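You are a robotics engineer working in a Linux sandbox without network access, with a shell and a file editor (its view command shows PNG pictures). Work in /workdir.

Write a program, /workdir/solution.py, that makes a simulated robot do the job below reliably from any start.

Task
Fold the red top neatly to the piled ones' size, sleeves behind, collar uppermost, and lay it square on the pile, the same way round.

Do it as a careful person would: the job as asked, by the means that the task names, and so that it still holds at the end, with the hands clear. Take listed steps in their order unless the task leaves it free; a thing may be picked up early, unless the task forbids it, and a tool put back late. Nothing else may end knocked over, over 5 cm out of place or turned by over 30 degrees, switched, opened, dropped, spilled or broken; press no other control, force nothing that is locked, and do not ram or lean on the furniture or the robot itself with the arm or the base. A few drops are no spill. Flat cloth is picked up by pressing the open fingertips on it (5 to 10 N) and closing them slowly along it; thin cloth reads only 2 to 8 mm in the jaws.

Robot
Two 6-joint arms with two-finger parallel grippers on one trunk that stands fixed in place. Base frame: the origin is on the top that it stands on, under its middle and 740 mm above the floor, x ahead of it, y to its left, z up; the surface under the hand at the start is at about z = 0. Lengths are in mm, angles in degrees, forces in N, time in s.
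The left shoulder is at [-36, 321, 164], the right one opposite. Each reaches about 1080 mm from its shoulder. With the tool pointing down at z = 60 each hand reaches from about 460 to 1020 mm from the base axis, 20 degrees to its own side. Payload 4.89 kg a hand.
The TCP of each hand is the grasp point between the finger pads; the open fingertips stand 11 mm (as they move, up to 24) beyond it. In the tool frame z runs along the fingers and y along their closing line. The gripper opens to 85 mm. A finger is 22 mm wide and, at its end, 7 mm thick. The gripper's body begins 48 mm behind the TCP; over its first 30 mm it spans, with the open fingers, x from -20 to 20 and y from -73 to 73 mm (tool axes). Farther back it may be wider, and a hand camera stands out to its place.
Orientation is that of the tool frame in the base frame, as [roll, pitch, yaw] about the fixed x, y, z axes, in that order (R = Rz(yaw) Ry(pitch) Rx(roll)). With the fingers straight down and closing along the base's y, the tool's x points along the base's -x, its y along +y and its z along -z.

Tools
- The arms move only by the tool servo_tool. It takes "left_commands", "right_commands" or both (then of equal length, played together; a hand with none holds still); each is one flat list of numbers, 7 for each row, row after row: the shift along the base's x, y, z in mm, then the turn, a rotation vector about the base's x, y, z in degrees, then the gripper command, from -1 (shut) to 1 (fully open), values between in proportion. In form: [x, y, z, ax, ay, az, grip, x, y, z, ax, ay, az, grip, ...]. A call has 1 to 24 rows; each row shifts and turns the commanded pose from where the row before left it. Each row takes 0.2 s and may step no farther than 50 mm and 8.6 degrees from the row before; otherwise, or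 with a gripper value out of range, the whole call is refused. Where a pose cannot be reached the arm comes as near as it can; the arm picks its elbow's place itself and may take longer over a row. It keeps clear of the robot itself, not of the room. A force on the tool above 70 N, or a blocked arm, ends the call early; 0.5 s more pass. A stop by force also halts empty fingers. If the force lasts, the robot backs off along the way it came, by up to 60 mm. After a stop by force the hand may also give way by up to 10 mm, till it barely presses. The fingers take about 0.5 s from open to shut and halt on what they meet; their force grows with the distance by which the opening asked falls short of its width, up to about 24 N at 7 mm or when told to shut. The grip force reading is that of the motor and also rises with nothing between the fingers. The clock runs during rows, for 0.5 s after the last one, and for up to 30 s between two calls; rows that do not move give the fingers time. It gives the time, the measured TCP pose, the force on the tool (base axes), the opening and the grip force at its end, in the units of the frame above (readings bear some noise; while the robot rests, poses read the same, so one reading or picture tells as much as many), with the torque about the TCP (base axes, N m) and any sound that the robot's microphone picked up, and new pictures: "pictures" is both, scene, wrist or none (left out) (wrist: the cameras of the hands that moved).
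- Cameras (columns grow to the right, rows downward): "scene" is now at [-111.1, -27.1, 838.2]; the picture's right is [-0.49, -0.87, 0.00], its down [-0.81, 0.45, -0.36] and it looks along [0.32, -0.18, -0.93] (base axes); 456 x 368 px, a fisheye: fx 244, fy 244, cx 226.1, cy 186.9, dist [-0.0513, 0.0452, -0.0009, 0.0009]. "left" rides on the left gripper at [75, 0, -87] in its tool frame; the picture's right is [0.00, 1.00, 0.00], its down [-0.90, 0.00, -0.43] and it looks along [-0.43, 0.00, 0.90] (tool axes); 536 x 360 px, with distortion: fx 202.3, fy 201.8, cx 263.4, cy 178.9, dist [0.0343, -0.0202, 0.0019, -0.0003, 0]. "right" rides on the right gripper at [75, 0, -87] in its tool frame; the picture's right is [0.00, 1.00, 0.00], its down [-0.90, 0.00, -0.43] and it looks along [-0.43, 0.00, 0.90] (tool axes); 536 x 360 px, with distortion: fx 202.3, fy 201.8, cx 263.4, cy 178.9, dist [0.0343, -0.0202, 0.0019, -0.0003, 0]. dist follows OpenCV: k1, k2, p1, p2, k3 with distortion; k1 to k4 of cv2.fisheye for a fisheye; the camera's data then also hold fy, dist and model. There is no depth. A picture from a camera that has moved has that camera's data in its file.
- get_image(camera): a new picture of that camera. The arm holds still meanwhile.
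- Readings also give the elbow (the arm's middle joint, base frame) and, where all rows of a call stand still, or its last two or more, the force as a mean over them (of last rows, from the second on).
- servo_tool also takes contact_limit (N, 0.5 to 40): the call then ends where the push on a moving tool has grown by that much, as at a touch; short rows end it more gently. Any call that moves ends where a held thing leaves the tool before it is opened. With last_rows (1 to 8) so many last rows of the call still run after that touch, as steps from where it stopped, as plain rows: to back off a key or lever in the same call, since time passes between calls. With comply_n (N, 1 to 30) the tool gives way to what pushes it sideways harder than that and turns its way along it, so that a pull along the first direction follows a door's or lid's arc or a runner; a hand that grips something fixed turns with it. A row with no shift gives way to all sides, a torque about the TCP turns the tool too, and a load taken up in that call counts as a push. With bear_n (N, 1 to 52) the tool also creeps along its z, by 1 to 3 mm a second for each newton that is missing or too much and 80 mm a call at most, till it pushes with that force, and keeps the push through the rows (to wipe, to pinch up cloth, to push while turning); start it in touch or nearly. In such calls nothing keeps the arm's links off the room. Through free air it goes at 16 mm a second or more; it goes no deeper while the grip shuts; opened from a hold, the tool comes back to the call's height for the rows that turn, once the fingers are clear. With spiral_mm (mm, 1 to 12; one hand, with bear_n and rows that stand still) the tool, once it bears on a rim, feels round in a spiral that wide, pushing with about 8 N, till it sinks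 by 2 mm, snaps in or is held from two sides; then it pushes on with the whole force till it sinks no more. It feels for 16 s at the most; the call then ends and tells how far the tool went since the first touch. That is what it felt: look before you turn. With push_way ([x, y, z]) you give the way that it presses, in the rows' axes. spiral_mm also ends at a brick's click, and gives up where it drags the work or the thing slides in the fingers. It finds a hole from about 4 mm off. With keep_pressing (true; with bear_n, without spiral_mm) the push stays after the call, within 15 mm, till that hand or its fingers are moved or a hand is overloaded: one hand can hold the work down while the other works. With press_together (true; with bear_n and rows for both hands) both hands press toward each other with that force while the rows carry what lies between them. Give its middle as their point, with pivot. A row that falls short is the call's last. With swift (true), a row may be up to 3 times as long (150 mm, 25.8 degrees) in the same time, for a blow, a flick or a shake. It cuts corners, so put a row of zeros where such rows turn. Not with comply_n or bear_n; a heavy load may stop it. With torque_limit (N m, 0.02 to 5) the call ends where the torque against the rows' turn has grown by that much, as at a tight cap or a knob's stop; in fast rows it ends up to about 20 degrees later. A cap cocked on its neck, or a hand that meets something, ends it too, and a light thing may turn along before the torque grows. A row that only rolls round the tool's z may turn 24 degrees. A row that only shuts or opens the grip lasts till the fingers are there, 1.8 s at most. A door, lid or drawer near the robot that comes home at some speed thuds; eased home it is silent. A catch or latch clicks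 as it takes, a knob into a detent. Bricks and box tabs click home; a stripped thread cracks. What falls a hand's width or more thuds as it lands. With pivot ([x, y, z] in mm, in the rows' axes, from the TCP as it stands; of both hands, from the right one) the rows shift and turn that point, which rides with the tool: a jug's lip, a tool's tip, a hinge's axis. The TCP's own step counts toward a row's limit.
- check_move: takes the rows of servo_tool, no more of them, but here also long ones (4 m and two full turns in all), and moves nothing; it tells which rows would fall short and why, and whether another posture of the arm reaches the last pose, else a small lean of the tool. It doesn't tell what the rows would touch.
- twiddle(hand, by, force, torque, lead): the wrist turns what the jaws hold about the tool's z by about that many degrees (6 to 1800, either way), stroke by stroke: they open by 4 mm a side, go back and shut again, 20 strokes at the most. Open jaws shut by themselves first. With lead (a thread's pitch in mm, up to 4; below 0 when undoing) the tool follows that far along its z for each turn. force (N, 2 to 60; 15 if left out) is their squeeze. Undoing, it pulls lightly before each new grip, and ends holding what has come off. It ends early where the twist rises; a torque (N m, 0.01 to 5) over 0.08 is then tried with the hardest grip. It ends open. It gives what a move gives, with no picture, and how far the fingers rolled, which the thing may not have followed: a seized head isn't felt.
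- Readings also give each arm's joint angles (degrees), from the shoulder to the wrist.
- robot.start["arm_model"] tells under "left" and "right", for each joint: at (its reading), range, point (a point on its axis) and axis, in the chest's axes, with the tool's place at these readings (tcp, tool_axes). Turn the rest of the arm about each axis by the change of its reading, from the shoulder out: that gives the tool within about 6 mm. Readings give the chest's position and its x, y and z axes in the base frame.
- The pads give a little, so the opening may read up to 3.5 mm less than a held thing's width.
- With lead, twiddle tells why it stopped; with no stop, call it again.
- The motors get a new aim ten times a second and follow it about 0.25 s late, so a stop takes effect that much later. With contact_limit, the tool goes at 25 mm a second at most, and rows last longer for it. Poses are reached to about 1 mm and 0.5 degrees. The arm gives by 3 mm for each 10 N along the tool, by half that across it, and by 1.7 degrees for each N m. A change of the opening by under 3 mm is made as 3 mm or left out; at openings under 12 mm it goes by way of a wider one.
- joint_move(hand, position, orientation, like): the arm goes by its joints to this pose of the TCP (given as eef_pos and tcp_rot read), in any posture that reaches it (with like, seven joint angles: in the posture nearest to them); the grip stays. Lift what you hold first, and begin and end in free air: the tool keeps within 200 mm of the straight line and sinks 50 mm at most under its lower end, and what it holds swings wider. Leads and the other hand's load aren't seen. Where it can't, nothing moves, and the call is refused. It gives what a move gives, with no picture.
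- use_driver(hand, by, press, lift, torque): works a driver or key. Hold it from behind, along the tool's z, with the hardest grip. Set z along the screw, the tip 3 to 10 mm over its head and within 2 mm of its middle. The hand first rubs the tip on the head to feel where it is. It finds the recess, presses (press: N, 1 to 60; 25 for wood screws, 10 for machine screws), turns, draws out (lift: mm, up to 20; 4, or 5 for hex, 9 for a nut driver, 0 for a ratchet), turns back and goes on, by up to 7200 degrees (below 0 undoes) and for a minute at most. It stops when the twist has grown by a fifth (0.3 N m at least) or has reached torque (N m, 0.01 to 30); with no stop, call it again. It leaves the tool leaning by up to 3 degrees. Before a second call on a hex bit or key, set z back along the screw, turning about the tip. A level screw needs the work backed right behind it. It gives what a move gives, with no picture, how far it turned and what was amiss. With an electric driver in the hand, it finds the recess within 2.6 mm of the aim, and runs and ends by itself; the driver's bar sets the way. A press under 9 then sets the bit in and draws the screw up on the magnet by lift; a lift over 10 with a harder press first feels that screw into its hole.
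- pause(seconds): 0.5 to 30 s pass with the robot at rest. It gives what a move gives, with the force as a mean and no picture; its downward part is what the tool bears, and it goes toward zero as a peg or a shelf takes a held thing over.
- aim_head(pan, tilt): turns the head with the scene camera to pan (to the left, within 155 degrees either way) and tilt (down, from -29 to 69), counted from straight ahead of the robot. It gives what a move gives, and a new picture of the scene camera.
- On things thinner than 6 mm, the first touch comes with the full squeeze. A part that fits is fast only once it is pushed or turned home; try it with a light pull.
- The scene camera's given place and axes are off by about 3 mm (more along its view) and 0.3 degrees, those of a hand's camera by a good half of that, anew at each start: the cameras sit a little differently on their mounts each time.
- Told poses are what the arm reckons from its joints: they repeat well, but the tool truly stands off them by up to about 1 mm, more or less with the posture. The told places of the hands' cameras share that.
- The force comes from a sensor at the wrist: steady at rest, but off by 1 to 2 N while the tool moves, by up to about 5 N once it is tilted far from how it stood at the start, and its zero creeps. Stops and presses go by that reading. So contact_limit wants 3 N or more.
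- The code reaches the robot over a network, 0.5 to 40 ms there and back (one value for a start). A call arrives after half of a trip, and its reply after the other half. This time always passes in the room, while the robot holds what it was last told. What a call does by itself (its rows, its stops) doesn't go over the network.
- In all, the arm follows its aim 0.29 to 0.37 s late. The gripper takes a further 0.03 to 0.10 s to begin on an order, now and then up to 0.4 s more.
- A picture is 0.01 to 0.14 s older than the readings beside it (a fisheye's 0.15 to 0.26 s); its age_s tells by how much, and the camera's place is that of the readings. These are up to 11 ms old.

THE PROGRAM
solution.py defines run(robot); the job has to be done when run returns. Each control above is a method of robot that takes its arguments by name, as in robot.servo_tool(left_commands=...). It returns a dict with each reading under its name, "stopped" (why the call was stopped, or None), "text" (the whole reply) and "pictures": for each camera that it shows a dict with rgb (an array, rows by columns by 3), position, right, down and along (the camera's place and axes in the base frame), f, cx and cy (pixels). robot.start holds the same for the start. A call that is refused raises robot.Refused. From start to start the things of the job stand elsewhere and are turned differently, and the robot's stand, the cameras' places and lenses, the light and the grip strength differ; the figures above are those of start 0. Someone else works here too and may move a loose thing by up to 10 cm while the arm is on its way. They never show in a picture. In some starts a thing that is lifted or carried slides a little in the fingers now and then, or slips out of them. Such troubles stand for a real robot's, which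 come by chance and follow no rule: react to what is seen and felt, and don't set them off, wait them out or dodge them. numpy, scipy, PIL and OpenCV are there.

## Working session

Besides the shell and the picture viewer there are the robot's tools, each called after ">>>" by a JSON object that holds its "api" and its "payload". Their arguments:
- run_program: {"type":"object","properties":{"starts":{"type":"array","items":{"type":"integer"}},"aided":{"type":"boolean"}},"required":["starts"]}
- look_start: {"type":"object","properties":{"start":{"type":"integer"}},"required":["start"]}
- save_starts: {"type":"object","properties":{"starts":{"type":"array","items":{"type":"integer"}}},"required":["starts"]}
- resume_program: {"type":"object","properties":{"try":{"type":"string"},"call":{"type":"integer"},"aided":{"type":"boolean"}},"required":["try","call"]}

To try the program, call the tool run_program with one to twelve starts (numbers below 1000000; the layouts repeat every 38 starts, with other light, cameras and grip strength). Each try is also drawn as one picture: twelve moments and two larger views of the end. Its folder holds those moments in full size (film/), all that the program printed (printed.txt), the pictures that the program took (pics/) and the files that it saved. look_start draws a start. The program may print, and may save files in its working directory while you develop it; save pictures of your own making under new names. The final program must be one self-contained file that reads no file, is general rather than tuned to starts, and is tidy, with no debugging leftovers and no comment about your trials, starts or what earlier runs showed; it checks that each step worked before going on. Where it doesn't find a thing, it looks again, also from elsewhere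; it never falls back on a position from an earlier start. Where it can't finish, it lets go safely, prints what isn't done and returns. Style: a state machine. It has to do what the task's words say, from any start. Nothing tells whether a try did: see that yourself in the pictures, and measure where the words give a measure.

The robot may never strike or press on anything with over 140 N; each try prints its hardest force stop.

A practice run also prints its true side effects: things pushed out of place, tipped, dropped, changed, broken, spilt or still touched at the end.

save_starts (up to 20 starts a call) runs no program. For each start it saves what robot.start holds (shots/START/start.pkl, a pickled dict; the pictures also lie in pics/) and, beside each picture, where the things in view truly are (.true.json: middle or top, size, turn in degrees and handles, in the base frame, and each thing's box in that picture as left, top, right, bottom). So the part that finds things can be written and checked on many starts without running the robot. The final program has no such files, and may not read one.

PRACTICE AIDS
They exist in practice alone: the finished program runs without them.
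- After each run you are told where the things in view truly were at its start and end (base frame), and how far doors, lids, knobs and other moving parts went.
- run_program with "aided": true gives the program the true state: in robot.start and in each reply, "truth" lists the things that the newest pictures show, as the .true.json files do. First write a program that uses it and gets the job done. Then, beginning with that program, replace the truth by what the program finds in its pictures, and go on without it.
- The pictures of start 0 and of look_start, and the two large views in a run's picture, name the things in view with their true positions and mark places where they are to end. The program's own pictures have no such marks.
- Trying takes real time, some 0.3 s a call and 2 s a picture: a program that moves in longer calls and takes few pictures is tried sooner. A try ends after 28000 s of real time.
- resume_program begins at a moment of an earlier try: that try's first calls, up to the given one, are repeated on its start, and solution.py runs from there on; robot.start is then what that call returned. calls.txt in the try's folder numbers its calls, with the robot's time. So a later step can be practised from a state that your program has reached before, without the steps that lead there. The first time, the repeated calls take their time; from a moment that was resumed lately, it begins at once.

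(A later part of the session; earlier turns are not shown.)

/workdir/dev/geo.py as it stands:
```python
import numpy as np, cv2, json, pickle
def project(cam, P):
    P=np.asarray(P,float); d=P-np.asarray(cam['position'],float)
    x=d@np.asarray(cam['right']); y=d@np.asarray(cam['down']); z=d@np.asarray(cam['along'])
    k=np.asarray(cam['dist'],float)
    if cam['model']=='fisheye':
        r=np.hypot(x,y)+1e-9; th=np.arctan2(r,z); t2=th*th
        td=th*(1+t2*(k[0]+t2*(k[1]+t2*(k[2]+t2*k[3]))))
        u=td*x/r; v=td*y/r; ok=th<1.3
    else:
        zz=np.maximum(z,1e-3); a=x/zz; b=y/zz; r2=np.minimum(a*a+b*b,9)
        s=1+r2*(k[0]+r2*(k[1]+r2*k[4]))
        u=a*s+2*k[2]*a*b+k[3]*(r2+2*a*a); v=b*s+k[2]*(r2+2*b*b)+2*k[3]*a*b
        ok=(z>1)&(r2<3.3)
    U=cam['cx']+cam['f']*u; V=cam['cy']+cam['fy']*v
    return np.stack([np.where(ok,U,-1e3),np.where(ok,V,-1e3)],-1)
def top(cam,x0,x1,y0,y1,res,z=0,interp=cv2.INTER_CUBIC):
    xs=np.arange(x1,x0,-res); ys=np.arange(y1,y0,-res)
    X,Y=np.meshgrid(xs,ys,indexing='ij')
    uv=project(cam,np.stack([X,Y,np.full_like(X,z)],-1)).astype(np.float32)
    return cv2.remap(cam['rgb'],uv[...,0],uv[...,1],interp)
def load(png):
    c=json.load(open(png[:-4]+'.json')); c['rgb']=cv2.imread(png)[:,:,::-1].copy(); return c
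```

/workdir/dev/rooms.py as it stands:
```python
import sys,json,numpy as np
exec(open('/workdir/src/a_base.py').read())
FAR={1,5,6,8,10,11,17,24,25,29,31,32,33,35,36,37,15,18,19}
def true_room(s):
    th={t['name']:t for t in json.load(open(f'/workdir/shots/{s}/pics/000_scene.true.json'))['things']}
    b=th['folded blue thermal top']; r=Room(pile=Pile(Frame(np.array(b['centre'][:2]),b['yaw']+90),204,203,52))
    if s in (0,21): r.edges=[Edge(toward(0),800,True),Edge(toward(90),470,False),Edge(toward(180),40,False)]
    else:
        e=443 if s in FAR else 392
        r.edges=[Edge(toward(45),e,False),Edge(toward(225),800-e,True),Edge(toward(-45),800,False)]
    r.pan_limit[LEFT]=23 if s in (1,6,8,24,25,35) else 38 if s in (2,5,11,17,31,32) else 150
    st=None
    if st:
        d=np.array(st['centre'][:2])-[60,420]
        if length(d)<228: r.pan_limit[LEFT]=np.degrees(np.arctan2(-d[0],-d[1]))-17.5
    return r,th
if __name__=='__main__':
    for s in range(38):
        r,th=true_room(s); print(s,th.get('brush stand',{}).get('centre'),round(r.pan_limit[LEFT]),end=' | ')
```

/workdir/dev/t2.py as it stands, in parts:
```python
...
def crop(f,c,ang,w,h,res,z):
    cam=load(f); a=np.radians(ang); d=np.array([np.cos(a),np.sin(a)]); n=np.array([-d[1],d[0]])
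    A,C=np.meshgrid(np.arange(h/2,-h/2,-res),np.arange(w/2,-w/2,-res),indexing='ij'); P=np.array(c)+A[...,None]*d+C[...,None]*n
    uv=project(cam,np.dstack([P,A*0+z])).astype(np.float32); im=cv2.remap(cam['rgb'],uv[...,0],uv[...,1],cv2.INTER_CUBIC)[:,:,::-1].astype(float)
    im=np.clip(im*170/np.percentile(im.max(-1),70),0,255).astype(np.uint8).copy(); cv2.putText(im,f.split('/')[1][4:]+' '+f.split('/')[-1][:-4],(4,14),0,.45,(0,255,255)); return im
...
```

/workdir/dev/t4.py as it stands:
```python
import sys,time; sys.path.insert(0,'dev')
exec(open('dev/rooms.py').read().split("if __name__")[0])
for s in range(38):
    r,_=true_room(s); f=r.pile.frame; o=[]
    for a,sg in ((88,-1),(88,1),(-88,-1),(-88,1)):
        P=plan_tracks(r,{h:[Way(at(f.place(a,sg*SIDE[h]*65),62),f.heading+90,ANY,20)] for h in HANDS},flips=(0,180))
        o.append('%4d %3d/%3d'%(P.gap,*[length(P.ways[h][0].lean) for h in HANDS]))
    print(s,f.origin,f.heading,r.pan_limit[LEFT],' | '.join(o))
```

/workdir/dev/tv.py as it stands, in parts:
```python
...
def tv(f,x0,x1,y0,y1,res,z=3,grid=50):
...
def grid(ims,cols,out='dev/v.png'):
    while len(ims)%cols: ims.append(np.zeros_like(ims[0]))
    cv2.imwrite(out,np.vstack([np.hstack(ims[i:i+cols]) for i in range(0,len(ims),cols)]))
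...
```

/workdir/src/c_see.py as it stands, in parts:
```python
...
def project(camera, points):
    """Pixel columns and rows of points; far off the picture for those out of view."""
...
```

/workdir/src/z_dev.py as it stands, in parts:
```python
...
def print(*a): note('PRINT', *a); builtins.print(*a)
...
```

View /workdir/dev/v.png

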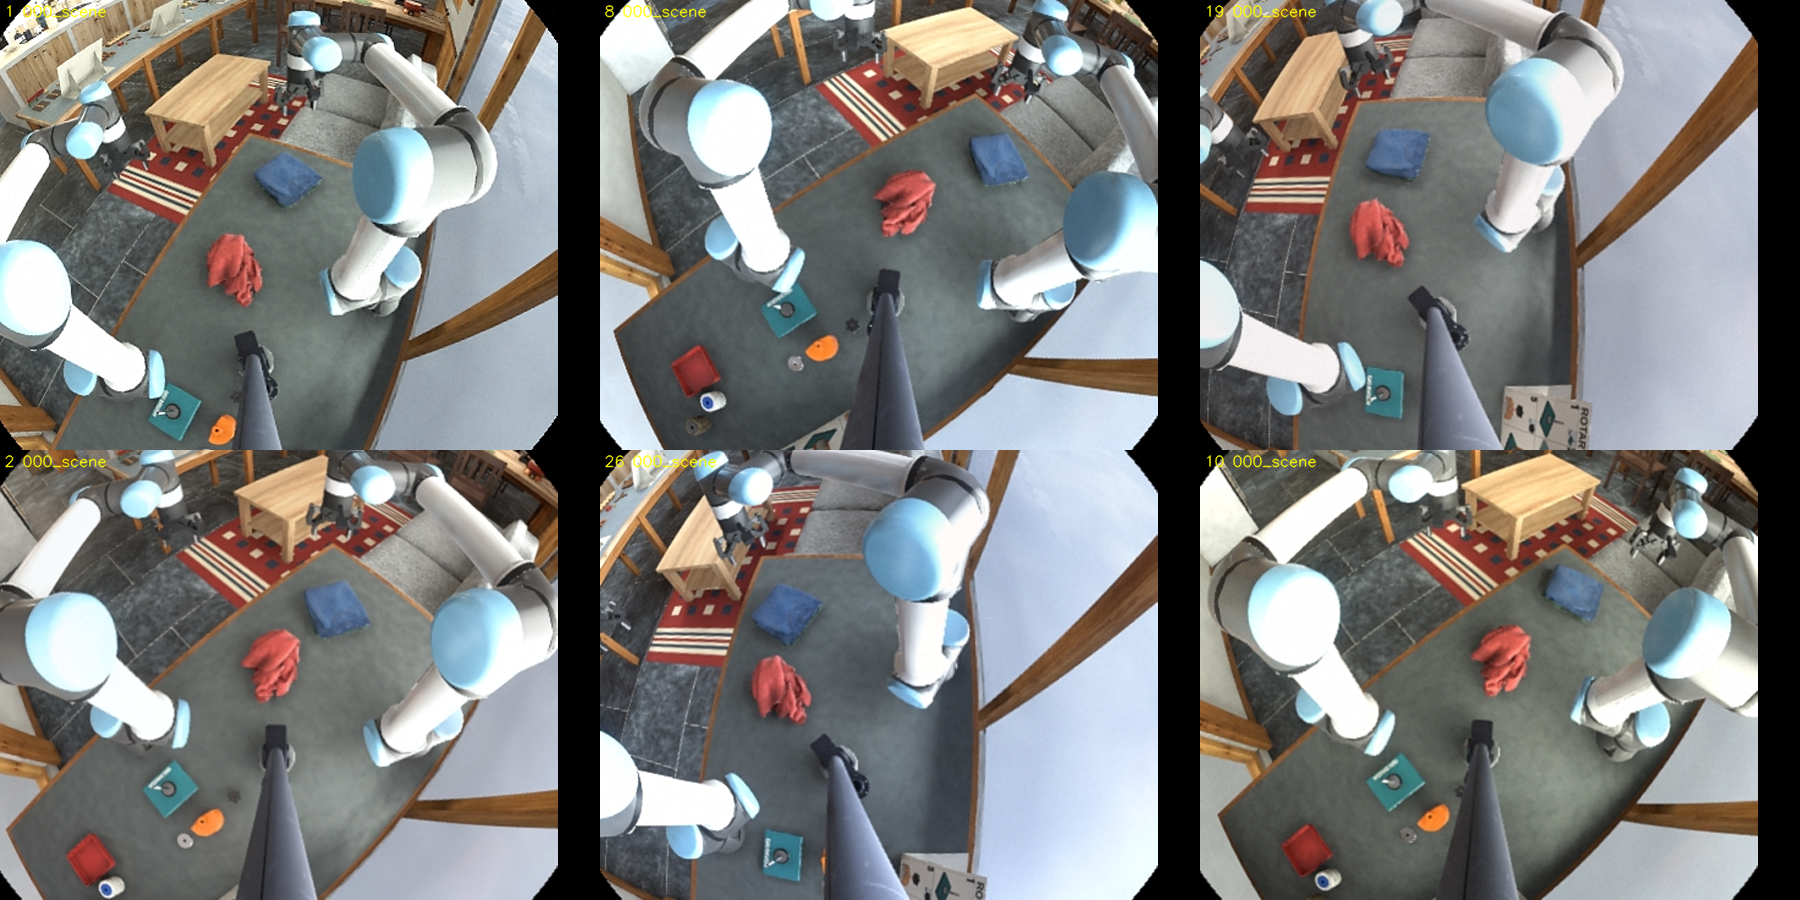

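```bash
cd /workdir; python3 - <<'E'
import pickle,numpy as np
np.set_printoptions(precision=2,suppress=True,linewidth=200)
s=pickle.load(open('shots/1/start.pkl','rb'))
for h in ('left','right'):
    m=s['arm_model'][h]
    for k in ('at','range','point','axis'): print(h,k,np.array(m[k]).tolist())
import json
for t in json.load(open('shots/1/pics/000_scene.true.json'))['things']: print({k:v for k,v in t.items() if k!='box'})
E
python3 dev/t4.py
```

```text
left at [11.6, 8.46, 0.0, 91.5, 99.89, 89.93, 11.6]
left range [[-170.0, 170.0], [-95.0, 112.0], [0.0, 0.0], [2.0, 164.0], [-66.0, 273.0], [-170.0, 170.0], [-175.0, 175.0]]
left point [[60.0, 420.0, 0.0], [32.3, 284.8, 0.0], [32.3, 284.8, 0.0], [119.9, 400.6, 420.4], [498.1, 323.0, 352.5], [472.5, 198.5, 352.5], [570.3, 178.4, 252.4]]
left axis [[0.0, 0.0, -1.0], [0.201, 0.9796, 0.0], [0.0, 0.0, 0.0], [0.201, 0.9796, 0.0], [-0.201, -0.9796, 0.0], [0.9796, -0.201, -0.0013], [0.0015, 0.0009, 1.0]]
right at [-6.38, -0.14, 0.0, 91.23, 91.15, 89.93, -6.36]
right range [[-170.0, 170.0], [-95.0, 112.0], [0.0, 0.0], [2.0, 164.0], [-66.0, 273.0], [-170.0, 170.0], [-175.0, 175.0]]
right point [[60.0, -420.0, 0.0], [75.3, -282.9, 0.0], [75.3, -282.9, 0.0], [59.7, -412.9, 425.0], [449.2, -456.5, 417.6], [463.3, -330.3, 417.6], [562.8, -341.3, 317.7]]
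right axis [[0.0, 0.0, 1.0], [0.1111, 0.9938, 0.0], [0.0, 0.0, 0.0], [0.1111, 0.9938, 0.0], [-0.1111, -0.9938, 0.0], [-0.9938, 0.1111, -0.0011], [0.0013, 0.0011, -1.0]]
{'name': 'red thermal top', 'centre': [305.0, -30.0, 27.0], 'corners': [[169.0, -32.0, 3.0], [270.0, -115.0, 1.0], [405.0, -48.0, 23.0], [271.0, 63.0, 13.0]], 'top_z': 76.0, 'own_corners': [[400.0, -45.0, 2.0], [171.0, -29.0, 4.0], [259.0, -5.0, 1.0], [321.0, -23.0, 1.0]], 'lies_open': 0.16, 'neck': [242.0, -95.0, 2.0]}
{'name': 'folded blue thermal top', 'centre': [568.0, -310.0, 39.0], 'size': [203.0, 204.0, 26.0], 'yaw': 118.0, 'tilt': 0, 'foot_top_z': [26.0, 52.0]}
{'name': 'folded green thermal top', 'centre': [574.0, -319.0, 13.0], 'size': [203.0, 204.0, 26.0], 'yaw': 115.0, 'tilt': 0, 'foot_top_z': [-2.0, 28.0]}
0 [266. 172.] 10.0 150   26   7/ 39 |   28   0/  7 |   25   0/ 52 |   25   7/ 13
1 [ 568. -310.] 208.0 23  -34  82/  0 |  -52  83/  7 |    7  73/  0 |  -12  82/ 34
2 [ 490. -193.] 203.0 38   20  46/  0 |   16  67/ 19 |   24  13/  0 |   21  27/ 39
3 [ 461. -234.] 198.0 150   25   0/  7 |   29   0/ 32 |   28   0/  7 |   19   7/ 27
4 [287. -84.] 204.0 150   20   0/ 19 |   23  19/ 15 |   28   0/  7 |   36   0/ 37
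5 [ 564. -253.] 258.0 38   15  68/ 12 |   18  52/  0 |   21  22/  7 |   20  12/  7
6 [ 511. -262.] 246.0 23  -48  83/  0 |  -41  82/  0 |    9  73/  0 |    7  73/  0
7 [ 531. -181.] 241.0 150   22   0/ 19 |   27   0/ 22 |   26   0/ 15 |   24   7/ 25
8 [ 535. -323.] 206.0 23  -42  82/  0 |  -60  83/ 19 |    0  76/  0 |  -20  82/ 27
9 [ 547. -185.] 223.0 150   24   0/ 15 |   20   0/ 34 |   24   0/ 12 |   19   7/ 19
10 [ 569. -301.] 250.0 150   24   7/ 19 |   21  22/ 22 |   23   0/ 22 |   23   7/ 30
11 [ 565. -275.] 222.0 38   16  60/  0 |   13  71/  0 |   23  19/  0 |   22  27/ 19
12 [ 509. -202.] 211.0 150   34   0/ 13 |   18  15/ 15 |   27   0/  7 |   24   0/ 32
13 [ 527. -185.] 215.0 150   33   0/ 13 |   20  19/ 12 |   26   0/  7 |   24   0/ 32
14 [ 433. -285.] 228.0 150   20   0/ 22 |   25   7/ 37 |   23   0/ 15 |   24   7/ 25
15 [ 493. -295.] 226.0 150   31   0/ 22 |   17  12/ 41 |   24   0/ 15 |   17   0/ 32
16 [ 482. -193.] 231.0 150   27   0/ 19 |   24   7/ 25 |   36   0/ 15 |   24   7/ 25
17 [ 497. -258.] 262.0 38    5  76/ 12 |   15  61/  0 |   21  34/ 19 |   19  19/  0
18 [ 549. -204.] 258.0 150   25   0/ 27 |   22   7/ 27 |   21   0/ 19 |   22   0/ 19
19 [ 505. -232.] 222.0 150   28   0/ 19 |   20   0/ 34 |   38   0/ 15 |   18  12/ 19
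20 [ 563. -207.] 199.0 150   27   0/  7 |   24   0/ 32 |   28   0/  7 |   20   7/ 39
21 [251. 195.] 8.0 150   17   7/ 37 |   28   0/  7 |   20   0/ 49 |   24  13/ 19
22 [ 446. -233.] 225.0 150   24   0/ 19 |   18   7/ 27 |   35   0/ 15 |   24   7/ 25
23 [ 515. -223.] 209.0 150   33   0/ 13 |   20  12/ 22 |   26   0/  7 |   35   7/ 32
24 [ 513. -307.] 244.0 23  -58  83/  0 |  -51  83/  0 |   -2  79/  0 |   -3  79/  0
25 [ 671. -253.] 226.0 23  -13  83/  0 |  -23  82/  0 |   19  52/  0 |   15  68/ 12
26 [ 509. -155.] 203.0 150   28   0/  7 |   31   7/ 27 |   28   0/  7 |   32   0/ 34
27 [ 476. -212.] 208.0 150   34   0/ 13 |   20  15/ 15 |   28   0/  7 |   29   0/ 32
28 [ 443. -219.] 243.0 150   23   0/ 25 |   33   0/ 27 |   29   0/ 19 |   22   0/ 22
29 [ 488. -341.] 225.0 150   19   0/ 22 |   16  19/ 52 |   31   0/ 19 |   21   7/ 46
30 [ 460. -234.] 210.0 150   24   0/ 13 |   23  25/ 12 |   24   0/  7 |   31   0/ 32
31 [ 572. -242.] 213.0 38   20  49/  0 |   14  60/ 12 |   24  13/  0 |   18  19/ 39
32 [ 530. -248.] 251.0 38   13  71/  7 |   17  61/  0 |   20  22/  7 |   19  15/ 15
33 [ 540. -259.] 221.0 150   27   0/ 19 |   20   7/ 46 |   35   0/ 15 |   21  15/ 25
34 [ 539. -199.] 195.0 150   28   0/  7 |   33   7/ 27 |   28   0/  7 |   19   7/ 34
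35 [ 538. -246.] 256.0 23  -41  82/  0 |  -29  82/  0 |   13  71/  0 |   16  68/  0
36 [ 491. -358.] 252.0 150   22   7/ 19 |   22  27/ 41 |   20   0/ 22 |   21   0/ 19
37 [ 513. -289.] 197.0 150   35   0/ 13 |   24   7/ 38 |   26   0/  7 |   24  13/ 45
```

```bash
cd /workdir; cat dev/t2.py | head -12; python3 - <<'E'
import sys; sys.path.insert(0,'dev')
from tv import *
def en(f,x0,x1,y0,y1,z=3):
    c=load(f); im=top(c,x0,x1,y0,y1,0.4,z=z)[:,:,::-1].astype(np.float32)
    g=im[...,2]; m=(im[...,2]>1.4*im[...,1]); g=np.log(im.sum(-1)+10)
    b=cv2.GaussianBlur(g*m,(0,0),30)/(cv2.GaussianBlur(m*1.0,(0,0),30)+1e-3)
    e=np.clip(128+(g-b)*600,0,255)*m
    return np.vstack([im.astype(np.uint8),np.dstack([e]*3).astype(np.uint8)])
grid([en('runs/009_start21/pics/049_right.png',640.,780.,-140.,60.),en('runs/010_start21/pics/061_right.png',640.,780.,-140.,60.),en('runs/011_start21/pics/070_right.png',320.,460.,-140.,60.,12)],3)
E
grep -h " T " runs/011_start21/log.txt | tail -3;  grep -h " T " runs/009_start21/log.txt | tail -2
```

```text
import sys,glob,json; sys.path.insert(0,'dev')
from tv import *
def crop(f,c,ang,w,h,res,z):
    cam=load(f); a=np.radians(ang); d=np.array([np.cos(a),np.sin(a)]); n=np.array([-d[1],d[0]])
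    A,C=np.meshgrid(np.arange(h/2,-h/2,-res),np.arange(w/2,-w/2,-res),indexing='ij'); P=np.array(c)+A[...,None]*d+C[...,None]*n
    uv=project(cam,np.dstack([P,A*0+z])).astype(np.float32); im=cv2.remap(cam['rgb'],uv[...,0],uv[...,1],cv2.INTER_CUBIC)[:,:,::-1].astype(float)
    im=np.clip(im*170/np.percentile(im.max(-1),70),0,255).astype(np.uint8).copy(); cv2.putText(im,f.split('/')[1][4:]+' '+f.split('/')[-1][:-4],(4,14),0,.45,(0,255,255)); return im
if __name__=='__main__':
    ims=[]
    for s,snap,ang in ((10,'s01_hem',28),(21,'s01_hem',-30),(28,'s01_hem',0),(26,'s05_strip',-52),(28,'s05_strip',75)):
        t=json.loads(str(np.load(f'runs/013_start{s}/{snap}.npz')['truth'])); c=np.array(t['own_corners']); 
        fs=sorted(glob.glob(f'runs/013_start{s}/pics/*right.png')); f=fs[-1] if 'strip' in snap else fs[-(4 if s==26 else 5)]
     T [[429.0, -134.0, 13.0], [429.0, 25.0, 9.0], [292.0, -3.0, 69.0], [308.0, -72.0, 89.0]] neck [279.0, -77.0, 70.0] c [397.0, -57.0, 35.0] 0.24 117.0
     T [[429.0, -134.0, 12.0], [430.0, 25.0, 9.0], [285.0, -1.0, 10.0], [285.0, -72.0, 11.0]] neck [251.0, -82.0, 7.0] c [395.0, -57.0, 15.0] 0.28 44.0
     T [[429.0, -134.0, 12.0], [430.0, 25.0, 9.0], [285.0, -1.0, 10.0], [285.0, -72.0, 11.0]] neck [251.0, -82.0, 7.0] c [395.0, -57.0, 15.0] 0.28 44.0
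     T [[355.0, -147.0, 5.0], [360.0, 49.0, 7.0], [691.0, 73.0, 15.0], [682.0, -131.0, 14.0]] neck [730.0, -46.0, 2.0] c [532.0, -41.0, 8.0] 0.56 33.0
     T [[355.0, -147.0, 5.0], [360.0, 49.0, 7.0], [691.0, 73.0, 15.0], [682.0, -131.0, 14.0]] neck [730.0, -46.0, 2.0] c [532.0, -41.0, 8.0] 0.56 33.0
```

View /workdir/dev/v.png

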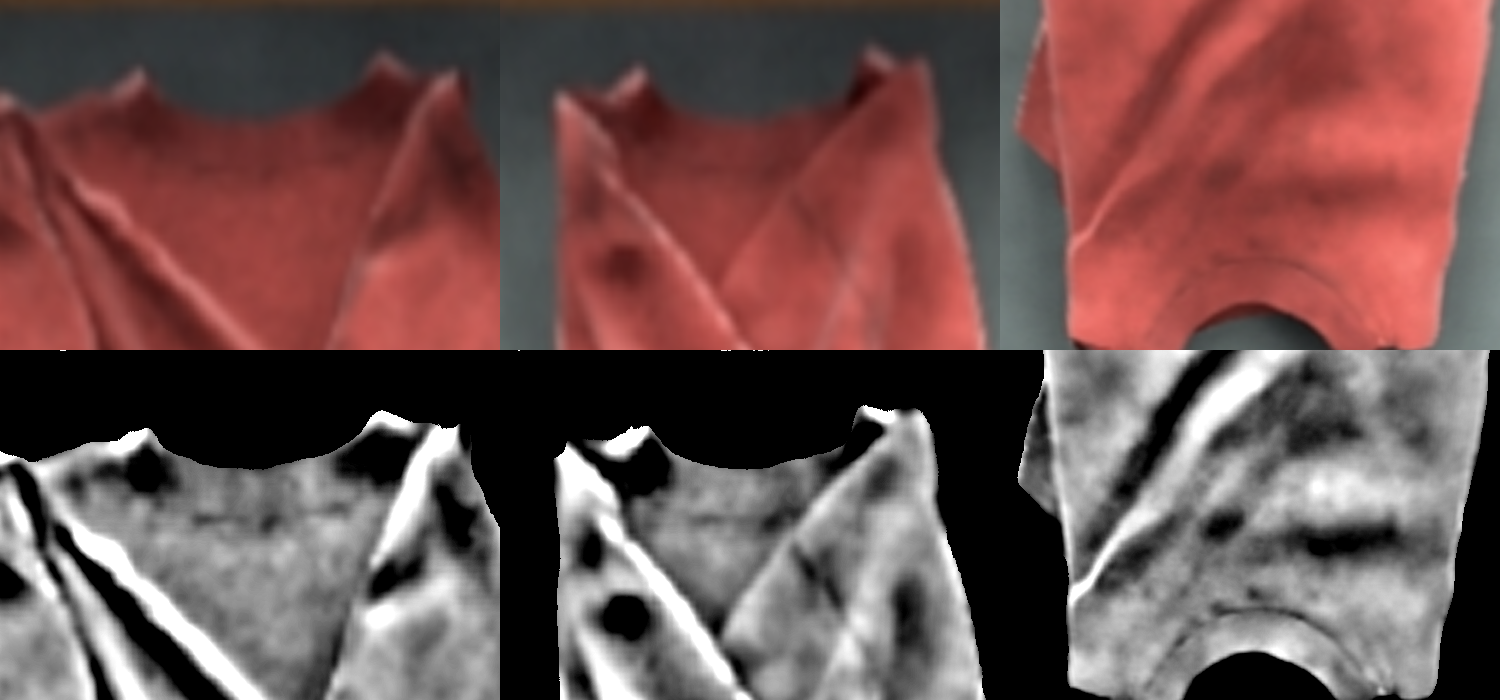

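```bash
cd /workdir; python3 - <<'E'
import sys,glob,json; sys.path.insert(0,'dev')
from t2 import *
def en(im):
    im=im.astype(np.float32); m=(im[...,2]>1.4*im[...,1]); g=np.log(im.sum(-1)+10)
    b=cv2.GaussianBlur(g*m,(0,0),20)/(cv2.GaussianBlur(m*1.0,(0,0),20)+1e-3)
    e=np.clip(128+(g-b)*700,0,255)*m
    return np.vstack([im.astype(np.uint8),np.dstack([e]*3).astype(np.uint8)])
ims=[en(crop('runs/011_start21/pics/070_right.png',(335,-42),180,200,140,.5,12)),en(crop('runs/011_start21/pics/077_right.png',(255,-60),180,200,140,.5,12))]
for s,snap,ang in ((26,'s05_strip',-52),(28,'s01_hem',0)):
    t=json.loads(str(np.load(f'runs/013_start{s}/{snap}.npz')['truth'])); c=np.array(t['own_corners']); n=np.array(t['neck'])
    fs=sorted(glob.glob(f'runs/013_start{s}/pics/*right.png')); f=fs[-1] if 'strip' in snap else fs[-5]
    d=c[3]-c[2]; ang=np.degrees(np.arctan2(d[1],d[0]))-90; print(n,ang)
    ims.append(en(crop(f,n[:2],ang,200,140,.5,n[2])))
grid(ims,4)
E
```

```text
[355. -38.   2.] -50.08925090836892
[225.  34.   6.] 2.6588843942434153
```

View /workdir/dev/v.png

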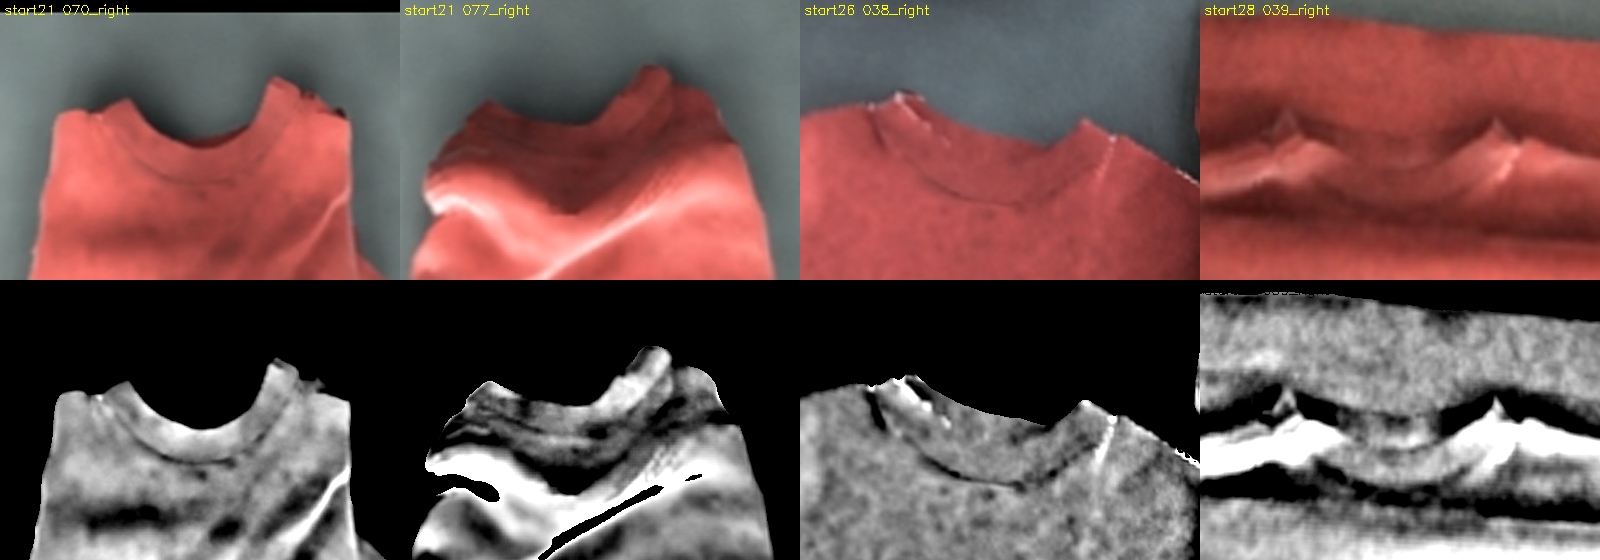

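```bash
cd /workdir; cat dev/stand.py dev/t5.py; python3 - <<'E'
import json,glob,numpy as np
for s in range(38):
    for f in glob.glob(f'shots/{s}/pics/*.true.json'):
        th={t['name']:t for t in json.load(open(f))['things']}
        if 'brush stand' in th:
            t=th['brush stand']; d=np.array(t['centre'][:2])-[60,420]
            print(s,t['centre'],t['yaw'],round(np.hypot(*d)),round(np.degrees(np.arctan2(-d[0],-d[1]))), {k:v for k,v in t.items() if k not in('centre','yaw','name','box','tilt')} if s<9 else ''); break
print(th.keys())
for t in json.load(open('shots/8/pics/000_scene.true.json'))['things'][3:]: print({k:v for k,v in t.items() if k!='box'})
E
grep -h spindle runs/013*/log.txt
```

```text
import sys; sys.path.insert(0,'dev')
from geo import *
import glob
ims=[]
for s in [1,8,10,15,24,25,29,33,36,37,2,3,5,6,11,14,17,31,32,35]:
    c=load(f'shots/{s}/pics/000_scene.png')
    im=top(c,-300.,200.,50.,550.,1.4,z=15)[:,:,::-1].copy()
    for v in range(-300,200,100): cv2.line(im,(0,int((200-v)/1.4)),(999,int((200-v)/1.4)),(0,255,255))
    for v in range(100,550,100): cv2.line(im,(int((550-v)/1.4),0),(int((550-v)/1.4),999),(0,255,255))
    cv2.putText(im,str(s),(3,18),0,.7,(0,255,255),2); ims.append(im)
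cv2.imwrite('dev/v.png',np.vstack([np.hstack(ims[i:i+5]) for i in range(0,20,5)]))
import sys,time,pickle,json
def note(*a): print(*a,end=' ')
for f in 'a_base b_arms c_see'.split(): exec(open(f'/workdir/src/{f}.py').read())
np.set_printoptions(precision=0,suppress=True,linewidth=200)
class Rb: pass
for s in range(38):
    rb=Rb(); rb.start=pickle.load(open(f'shots/{s}/start.pkl','rb')); th={t['name']:t for t in json.load(open(f'shots/{s}/pics/000_scene.true.json'))['things']}
    room=Room(); A=Arms(rb,room); A.pictures=rb.start['pictures']; t=time.time()
    assert abs(A.here[LEFT].pose()[1]-A.measured(LEFT)[1]).max()<1e-6
    print(s,end=' '); room.edges=find_edges(overview(A)); print([(round(heading(e.normal)),round(e.offset),'W'*e.walled) for e in room.edges],end=' ')
    print(round(find_pan_limits(overview(A,15))[LEFT]),end=' ')
    sh=overview(A,45); f,l,w=fit_rectangle(sh,sh.blue(),th['folded blue thermal top']['yaw']); print(f.origin-th['folded blue thermal top']['centre'][:2],round(f.heading-th['folded blue thermal top']['yaw']),round(l),round(w),end=' ')
    sh=overview(A,20); print(sh.xy[sh.red()].mean(0)-th['red thermal top']['centre'][:2],'%.1f'%(time.time()-t))
0 [260.0, -590.0, 66.0] -90.0 1030 -11 {'size': [140.0, 110.0, 132.0], 'foot_top_z': [0.0, 132.0]}
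21 [260.0, -590.0, 66.0] -90.0 1030 -11 
dict_keys(['red thermal top', 'folded blue thermal top', 'folded green thermal top'])
spindle [-73. 273.] 9728
spindle [-107.  235.] 10080
spindle [-137.  277.] 10336
spindle [-101.  303.] 10112
spindle [-106.  310.] 10400
spindle [-101.  305.] 9856
spindle [-105.  305.] 9712
spindle [-175.  313.] 10336
spindle [-176.  304.] 10480
spindle [-101.  229.] 10048
spindle [-67. 271.] 10544
```

```bash
cd /workdir; for d in runs/013*; do echo $d $(grep -h spindle $d/log.txt) $(grep -o "pan_limit=.*" $d/log.txt) $(grep -o "offset=[^,]*" $d/log.txt | head -3 | tr -d 'a-z=()'); done; python3 dev/t5.py 2>&1 | grep -o "^[0-9]* \|spindle [^]]*]" | tr '\n' ' '; python3 - <<'E'
import sys,glob; sys.path.insert(0,'dev')
import cv2,numpy as np
ims=[]
for s in (1,6,2,17):
    f=sorted(glob.glob(f'runs/013_start{s}/pics/*scene.png'))[2]; im=cv2.imread(f)[190:340,30:230]; ims.append(cv2.resize(im,None,fx=4,fy=4,interpolation=cv2.INTER_CUBIC))
cv2.imwrite('dev/v.png',np.vstack([np.hstack(ims[:2]),np.hstack(ims[2:])]))
E
```

```text
runs/013_start1 spindle [-73. 273.] 9728 pan_limit={'left': 24.637594773888253, 'right': 150.0}) 434.0 386.0 802.0
runs/013_start10 spindle [-107. 235.] 10080 pan_limit={'left': 150.0, 'right': 150.0}) 386.0 434.0 810.0
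runs/013_start14 spindle [-137. 277.] 10336 pan_limit={'left': 150.0, 'right': 150.0}) 398.0 434.0 774.0
runs/013_start16 spindle [-101. 303.] 10112 pan_limit={'left': 36.493789816354166, 'right': 150.0}) 438.0 382.0 766.0
runs/013_start17 spindle [-106. 310.] 10400 pan_limit={'left': 38.96954007728869, 'right': 150.0}) 438.0 382.0 758.0
runs/013_start2 spindle [-101. 305.] 9856 pan_limit={'left': 36.96233196773215, 'right': 150.0}) 438.0 378.0 762.0
runs/013_start21 pan_limit={'left': 150.0, 'right': 150.0}) 30.0 790.0 470.0
runs/013_start26 spindle [-105. 305.] 9712 pan_limit={'left': 37.62468127338508, 'right': 150.0}) 434.0 382.0 762.0
runs/013_start28 spindle [-175. 313.] 10336 pan_limit={'left': 150.0, 'right': 150.0}) 394.0 430.0 714.0
runs/013_start3 spindle [-176. 304.] 10480 pan_limit={'left': 150.0, 'right': 150.0}) 386.0 434.0 718.0
runs/013_start33 spindle [-101. 229.] 10048 pan_limit={'left': 150.0, 'right': 150.0}) 386.0 442.0 838.0
runs/013_start6 spindle [-67. 271.] 10544 pan_limit={'left': 22.942582679547208, 'right': 150.0}) 438.0 378.0 814.0
0  1  spindle [-71. 273.] 2  spindle [-101.  307.] 3  spindle [-175.  305.] 4  spindle [-312.  446.] 5  spindle [-79. 293.] 6  spindle [-69. 273.] 7  spindle [-106.  298.] 8  spindle [-71. 269.] 9  spindle [-96. 306.] 10  spindle [-107.  235.] 11  spindle [-104.  304.] 12  spindle [-95. 303.] 13  spindle [-107.  313.] 14  spindle [-142.  278.] 15  spindle [-101.  233.] 16  spindle [-103.  307.] 17  spindle [-111.  307.] 18  spindle [-72. 284.] 19  spindle [-71. 270.] 20  spindle [-104.  312.] 21  22  spindle [-101.  303.] 23  spindle [-103.  307.] 24  spindle [-74. 270.] 25  spindle [-69. 269.] 26  spindle [-107.  302.] 27  spindle [-104.  308.] 28  spindle [-180.  310.] 29  spindle [-103.  231.] 30  spindle [-104.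  308.] 31  spindle [-105.  303.] 32  spindle [-92. 310.] 33  spindle [-99. 231.] 34  spindle [-102.  304.] 35  spindle [-38. 246.] 36  spindle [-102.  234.] 37  spindle [-105.  237.] 
```

View /workdir/dev/v.png

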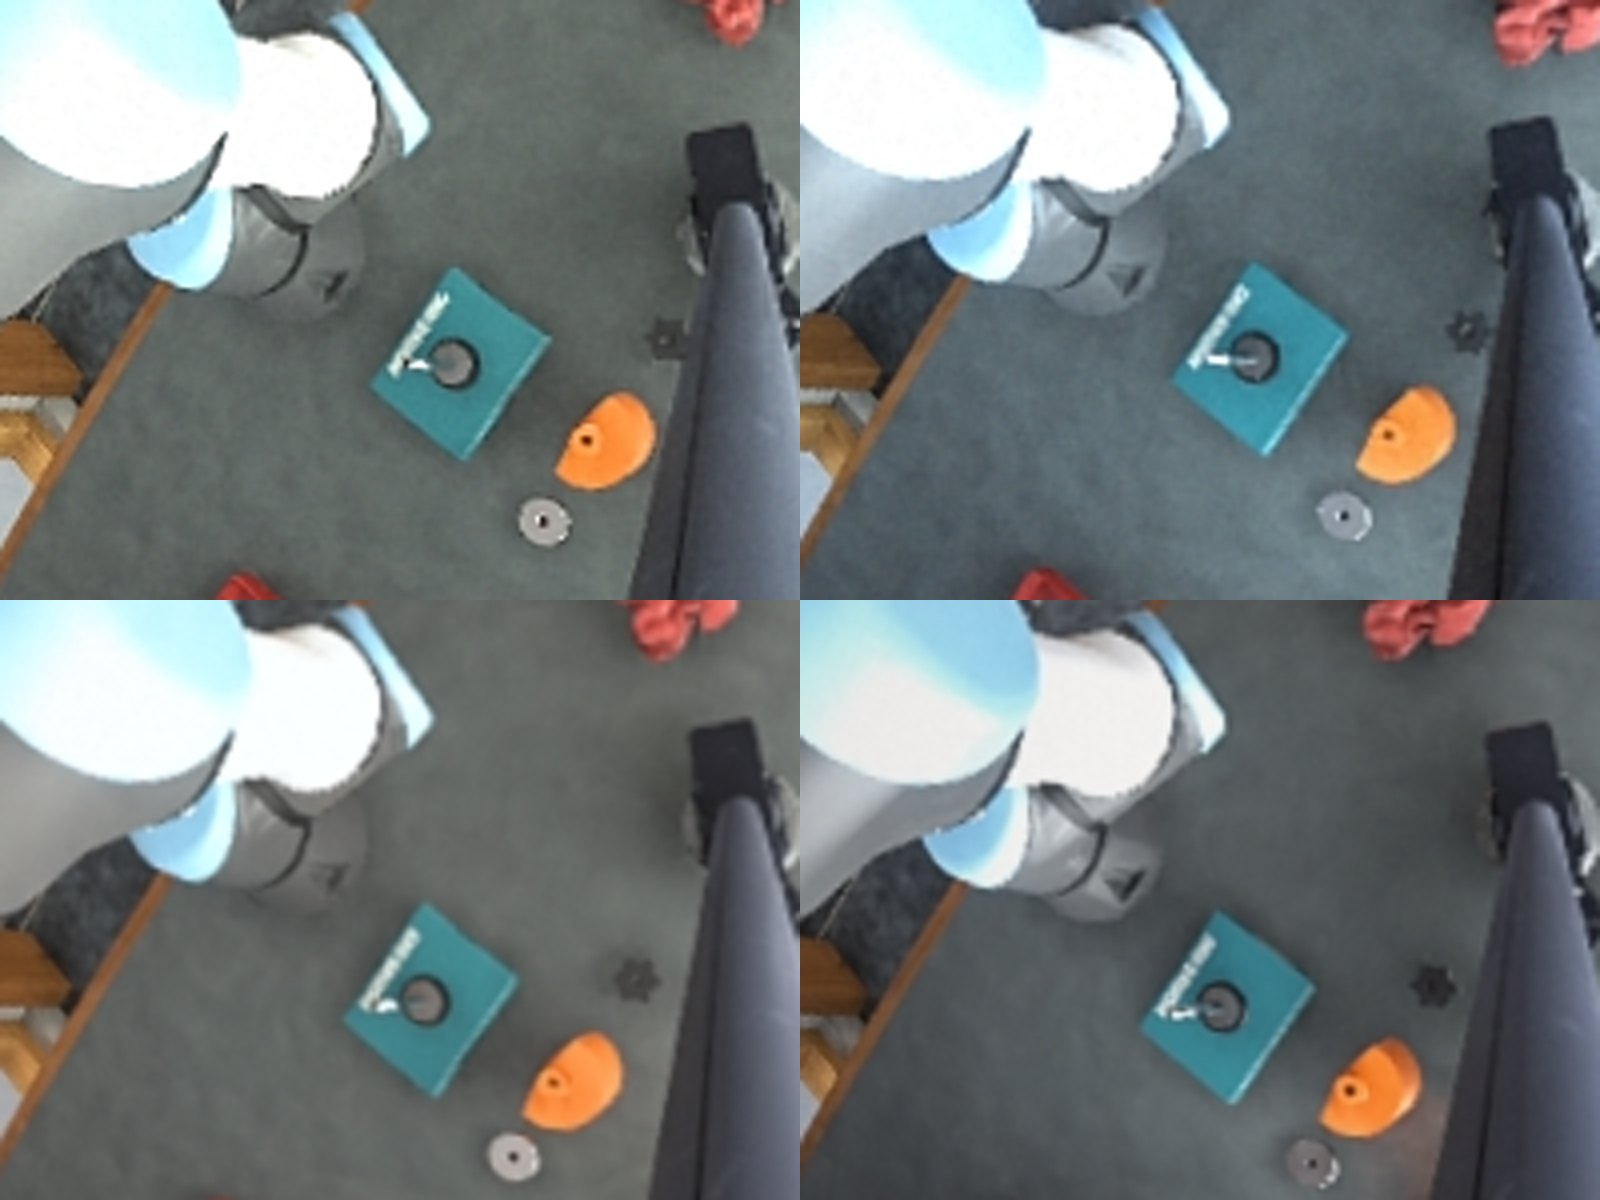

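```bash
cd /workdir; grep -il "block\|stand" runs/*/printed.txt runs/*/log.txt | head -30; grep -ih "block" runs/0[0-1]*/log.txt runs/*/printed.txt | cut -c1-330 | head -12; cat runs/012_start12/printed.txt | head -20 | cut -c1-300
```

```text
runs/013_start10/printed.txt
runs/006_start18/log.txt
runs/007_start21/log.txt
runs/013_start10/log.txt
runs/013_start14/log.txt
runs/013_start21/log.txt
runs/013_start26/log.txt
runs/013_start28/log.txt
runs/013_start3/log.txt
runs/013_start33/log.txt
#14 in real 340 t=31.2 ([343.3, 242.0, 288.0], [0.0, -0.5, -1.5], 0.0, 'j1', -58.2) ([361.4, 21.9, 89.2], [-2.1, 0.4, -2.3], 85.2, 'j1', 26.9) ['the right forearm leant on something, up to 165 N', 'hardest press of base, trunk or arm so far: 140 N', 'stops so far: 1', 'stopped in row 6 (right hand): the arm was blocked (forearm 
#15 shut real 358 t=33.4 ([343.3, 242.0, 288.0], [0.0, -0.7, -1.3], 0.0, 'j1', -58.2) ([362.4, 19.8, 88.6], [-2.2, 0.3, -2.4], 0.0, 'j1', 26.4) ['the right forearm leant on something, up to 109 N', 'hardest press of base, trunk or arm so far: 140 N', 'stops so far: 2', 'stopped in row 3 (right hand): the arm was blocked (forearm
#9 let go real 300 t=93.5 ([773.7, 98.6, 97.5], [-1.4, -1.1, -1.3], 22.0, 'j1', 5.7) ([783.8, -135.6, 92.5], [1.6, 0.9, -0.8], 21.6, 'j1', 3.2) ['the left wrist leant on something, up to 83 N', 'hardest press of base, trunk or arm so far: 128 N', 'stops so far: 1', 'stopped in row 5 (right hand): the arm was blocked (hand on som
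#24 servo21 t=63.5 r=703 [ 127. -171.  162.] w2.4 f[ 3.  0. -0.] [ 310. -196.  160.] w2.4 f[-2.  1. -0.] left hand out of reach, approached as far as the arm can: row 19 (row 19: the arm would meet the other arm; short by 31.0 mm and 0.0 degrees) right hand out of reach, approached as far as the arm can: row 19 (row 19: the arm 
PRINT Not done: a move was stopped: stopped in row 19 (left hand): the arm was blocked (arm near the other arm); the commanded pose is now the measured one
Not done: a move was stopped: stopped in row 19 (left hand): the arm was blocked (arm near the other arm); the commanded pose is now the measured one
```

```bash
cd /workdir; grep -iho "the [a-z ]* leant on[^,]*, up to [0-9]* N\|blocked ([^)]*)" -r runs/*/log.txt runs/*/printed.txt -H | sort | uniq -c | cut -c1-200; grep -h "j1" runs/006_start*/log.txt | grep -o "'j1', [-0-9.]*) (" | sort -k2 -n | tail -3; for s in 1 2 5 8 11 16 18 32; do echo $s $(grep -o "'j1', [-0-9.]*) (" runs/006_start$s/log.txt | tr -d "'j,()" | awk '{print $2}' | sort -n | tail -1); done; ls runs/005_start*/ runs/004_start1 runs/002_start1; cut -c1-250 runs/005_start8/printed.txt | head -30
```

```text
      2 runs/004_start1/printed.txt:the left upper arm leant on something, up to 11 N
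      2 runs/004_start1/printed.txt:the left upper arm leant on something, up to 12 N
      1 runs/004_start1/printed.txt:the left upper arm leant on something, up to 23 N
      1 runs/005_start24/printed.txt:the left upper arm leant on something, up to 12 N
      1 runs/005_start24/printed.txt:the left upper arm leant on something, up to 13 N
      1 runs/005_start24/printed.txt:the left upper arm leant on something, up to 30 N
      1 runs/006_start0/log.txt:the right wrist leant on something, up to 8 N
      2 runs/006_start1/log.txt:the left upper arm leant on something, up to 20 N
      2 runs/006_start18/log.txt:blocked (forearm on something outside)
      1 runs/006_start18/log.txt:the right forearm leant on something, up to 109 N
      1 runs/006_start18/log.txt:the right forearm leant on something, up to 165 N
      2 runs/006_start2/log.txt:the left upper arm leant on something, up to 30 N
      1 runs/006_start21/log.txt:the right forearm leant on something, up to 29 N
      1 runs/006_start21/log.txt:the right forearm leant on something, up to 46 N
      1 runs/006_start21/log.txt:the right wrist leant on something, up to 6 N
      1 runs/007_start21/log.txt:blocked (hand on something outside)
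      1 runs/007_start21/log.txt:the left wrist leant on something, up to 83 N
      1 runs/007_start21/log.txt:the right wrist leant on something, up to 15 N
      2 runs/013_start10/log.txt:blocked (arm near the other arm)
      1 runs/013_start10/printed.txt:blocked (arm near the other arm)
'j1', 42.0) (
'j1', 42.1) (
'j1', 44.0) (
1 25.9
2 42.0
5 2.9
8 12.9
11 4.2
16 9.2
18 5.3
32 29.1
runs/002_start1:
pics

runs/004_start1:
calls.txt
film
film.png
pics
printed.txt
solution.py

runs/005_start19/:
calls.txt
film
film.png
pics
printed.txt
solution.py

runs/005_start24/:
calls.txt
film
film.png
pics
printed.txt
solution.py

runs/005_start5/:
calls.txt
film
film.png
pics
printed.txt
solution.py

runs/005_start8/:
calls.txt
film
film.png
pics
printed.txt
solution.py
{'name': 'red thermal top', 'centre': [323.0, -18.0, 27.0], 'corners': [[197.0, 31.0, 3.0], [259.0, -83.0, 1.0], [414.0, -63.0, 9.0], [327.0, 81.0, 13.0]], 'top_z': 76.0, 'own_corners': [[405.0, -68.0, 2.0], [199.0, 33.0, 4.0], [290.0, 23.0, 1.0], [3
#1  real 5 t=3.6 ([593.8, 160.0, 332.2], [0.0, -0.1, -0.1], 85.2, 'j1', 12.9) ([210.9, 30.1, 129.5], [0.2, -0.4, 0.1], 54.4, 'j1', 55.0) []
     T [[405.0, -68.0, 2.0], [199.0, 33.0, 4.0], [290.0, 23.0, 1.0], [340.0, -17.0, 1.0]] neck [240.0, -54.0, 2.0] c [323.0, -18.0, 27.0] 0.16 76.0
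#2  real 49 t=8.2 ([593.8, 159.9, 332.2], [0.1, -0.2, -0.1], 85.2, 'j1', 13.0) ([211.1, 30.4, 24.8], [0.4, -0.4, 0.8], 4.8, 'j1', 55.2) []
     T [[405.0, -68.0, 2.0], [201.0, 36.0, 7.0], [290.0, 23.0, 1.0], [340.0, -17.0, 1.0]] neck [240.0, -54.0, 2.0] c [323.0, -18.0, 28.0] 0.16 76.0
#3  real 118 t=13.2 ([420.5, 329.3, 420.2], [4.5, 0.6, -1.3], 85.2, 'j1', -42.9) ([400.0, -100.4, 849.4], [3.7, -2.6, -0.6], 4.0, 'j1', -3.9) []
     T [[397.0, -162.0, 117.0], [392.0, -82.0, 840.0], [488.0, -87.0, 653.0], [358.0, -56.0, 373.0]] neck [454.0, -90.0, 496.0] c [414.0, -104.0, 521.0] 0.08 862.0
#4 head real 139 t=14.7 ([420.5, 329.3, 420.2], [4.2, 0.7, -1.4], 85.2, 'j1', -42.9) ([400.0, -100.3, 849.3], [3.7, -2.5, -0.3], 4.0, 'j1', -3.9) []
     T [[424.0, -173.0, 118.0], [392.0, -82.0, 840.0], [486.0, -83.0, 653.0], [350.0, -81.0, 372.0]] neck [449.0, -86.0, 496.0] c [417.0, -110.0, 521.0] 0.07 862.0
```

```bash
cd /workdir; python3 - <<'E'
import sys,glob; sys.path.insert(0,'dev')
from tv import *
best=[]
for f in glob.glob('runs/0*_start21/pics/*t.png')+glob.glob('runs/0*_start0/pics/*t.png')+glob.glob('shots/0/pics/*t.png')+glob.glob('shots/21/pics/*t.png'):
    c=load(f); uv=project(c,np.array([[260,-590,40.]]))[0]; d=np.array([260,-590,40.])-c['position']
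    if 40<uv[0]<496 and 20<uv[1]<230 and d@np.array(c['along'])>0: best.append((np.linalg.norm(d),f,uv,c['position']))
best.sort(key=lambda b:b[0]); ims=[]
for d,f,uv,p in best[:30:4]:
    print(round(d),f,p); im=cv2.copyMakeBorder(cv2.imread(f),60,60,60,60,0); u,v=uv.astype(int)+60; ims.append(cv2.resize(im[v-60:v+60,u-60:u+60],(400,400),interpolation=cv2.INTER_CUBIC))
ims=ims[:6]
for s in (1,2):
    f=sorted(glob.glob(f'runs/013_start{s}/pics/*scene.png'))[2]; ims.append(cv2.resize(tv(f,-280.,120.,80.,480.,1.0,z=15),(400,400)))
grid(ims,4)
E
```

```text
643 runs/006_start0/pics/008_left.png [476.6, -26.9, 262.4]
698 runs/006_start0/pics/007_left.png [404.9, 43.0, 296.3]
892 runs/007_start21/pics/038_left.png [373.6, 112.0, 579.2]
1066 runs/006_start21/pics/002_left.png [472.4, 378.3, 430.7]
1150 runs/006_start21/pics/010_left.png [500.8, 37.8, 972.8]
```

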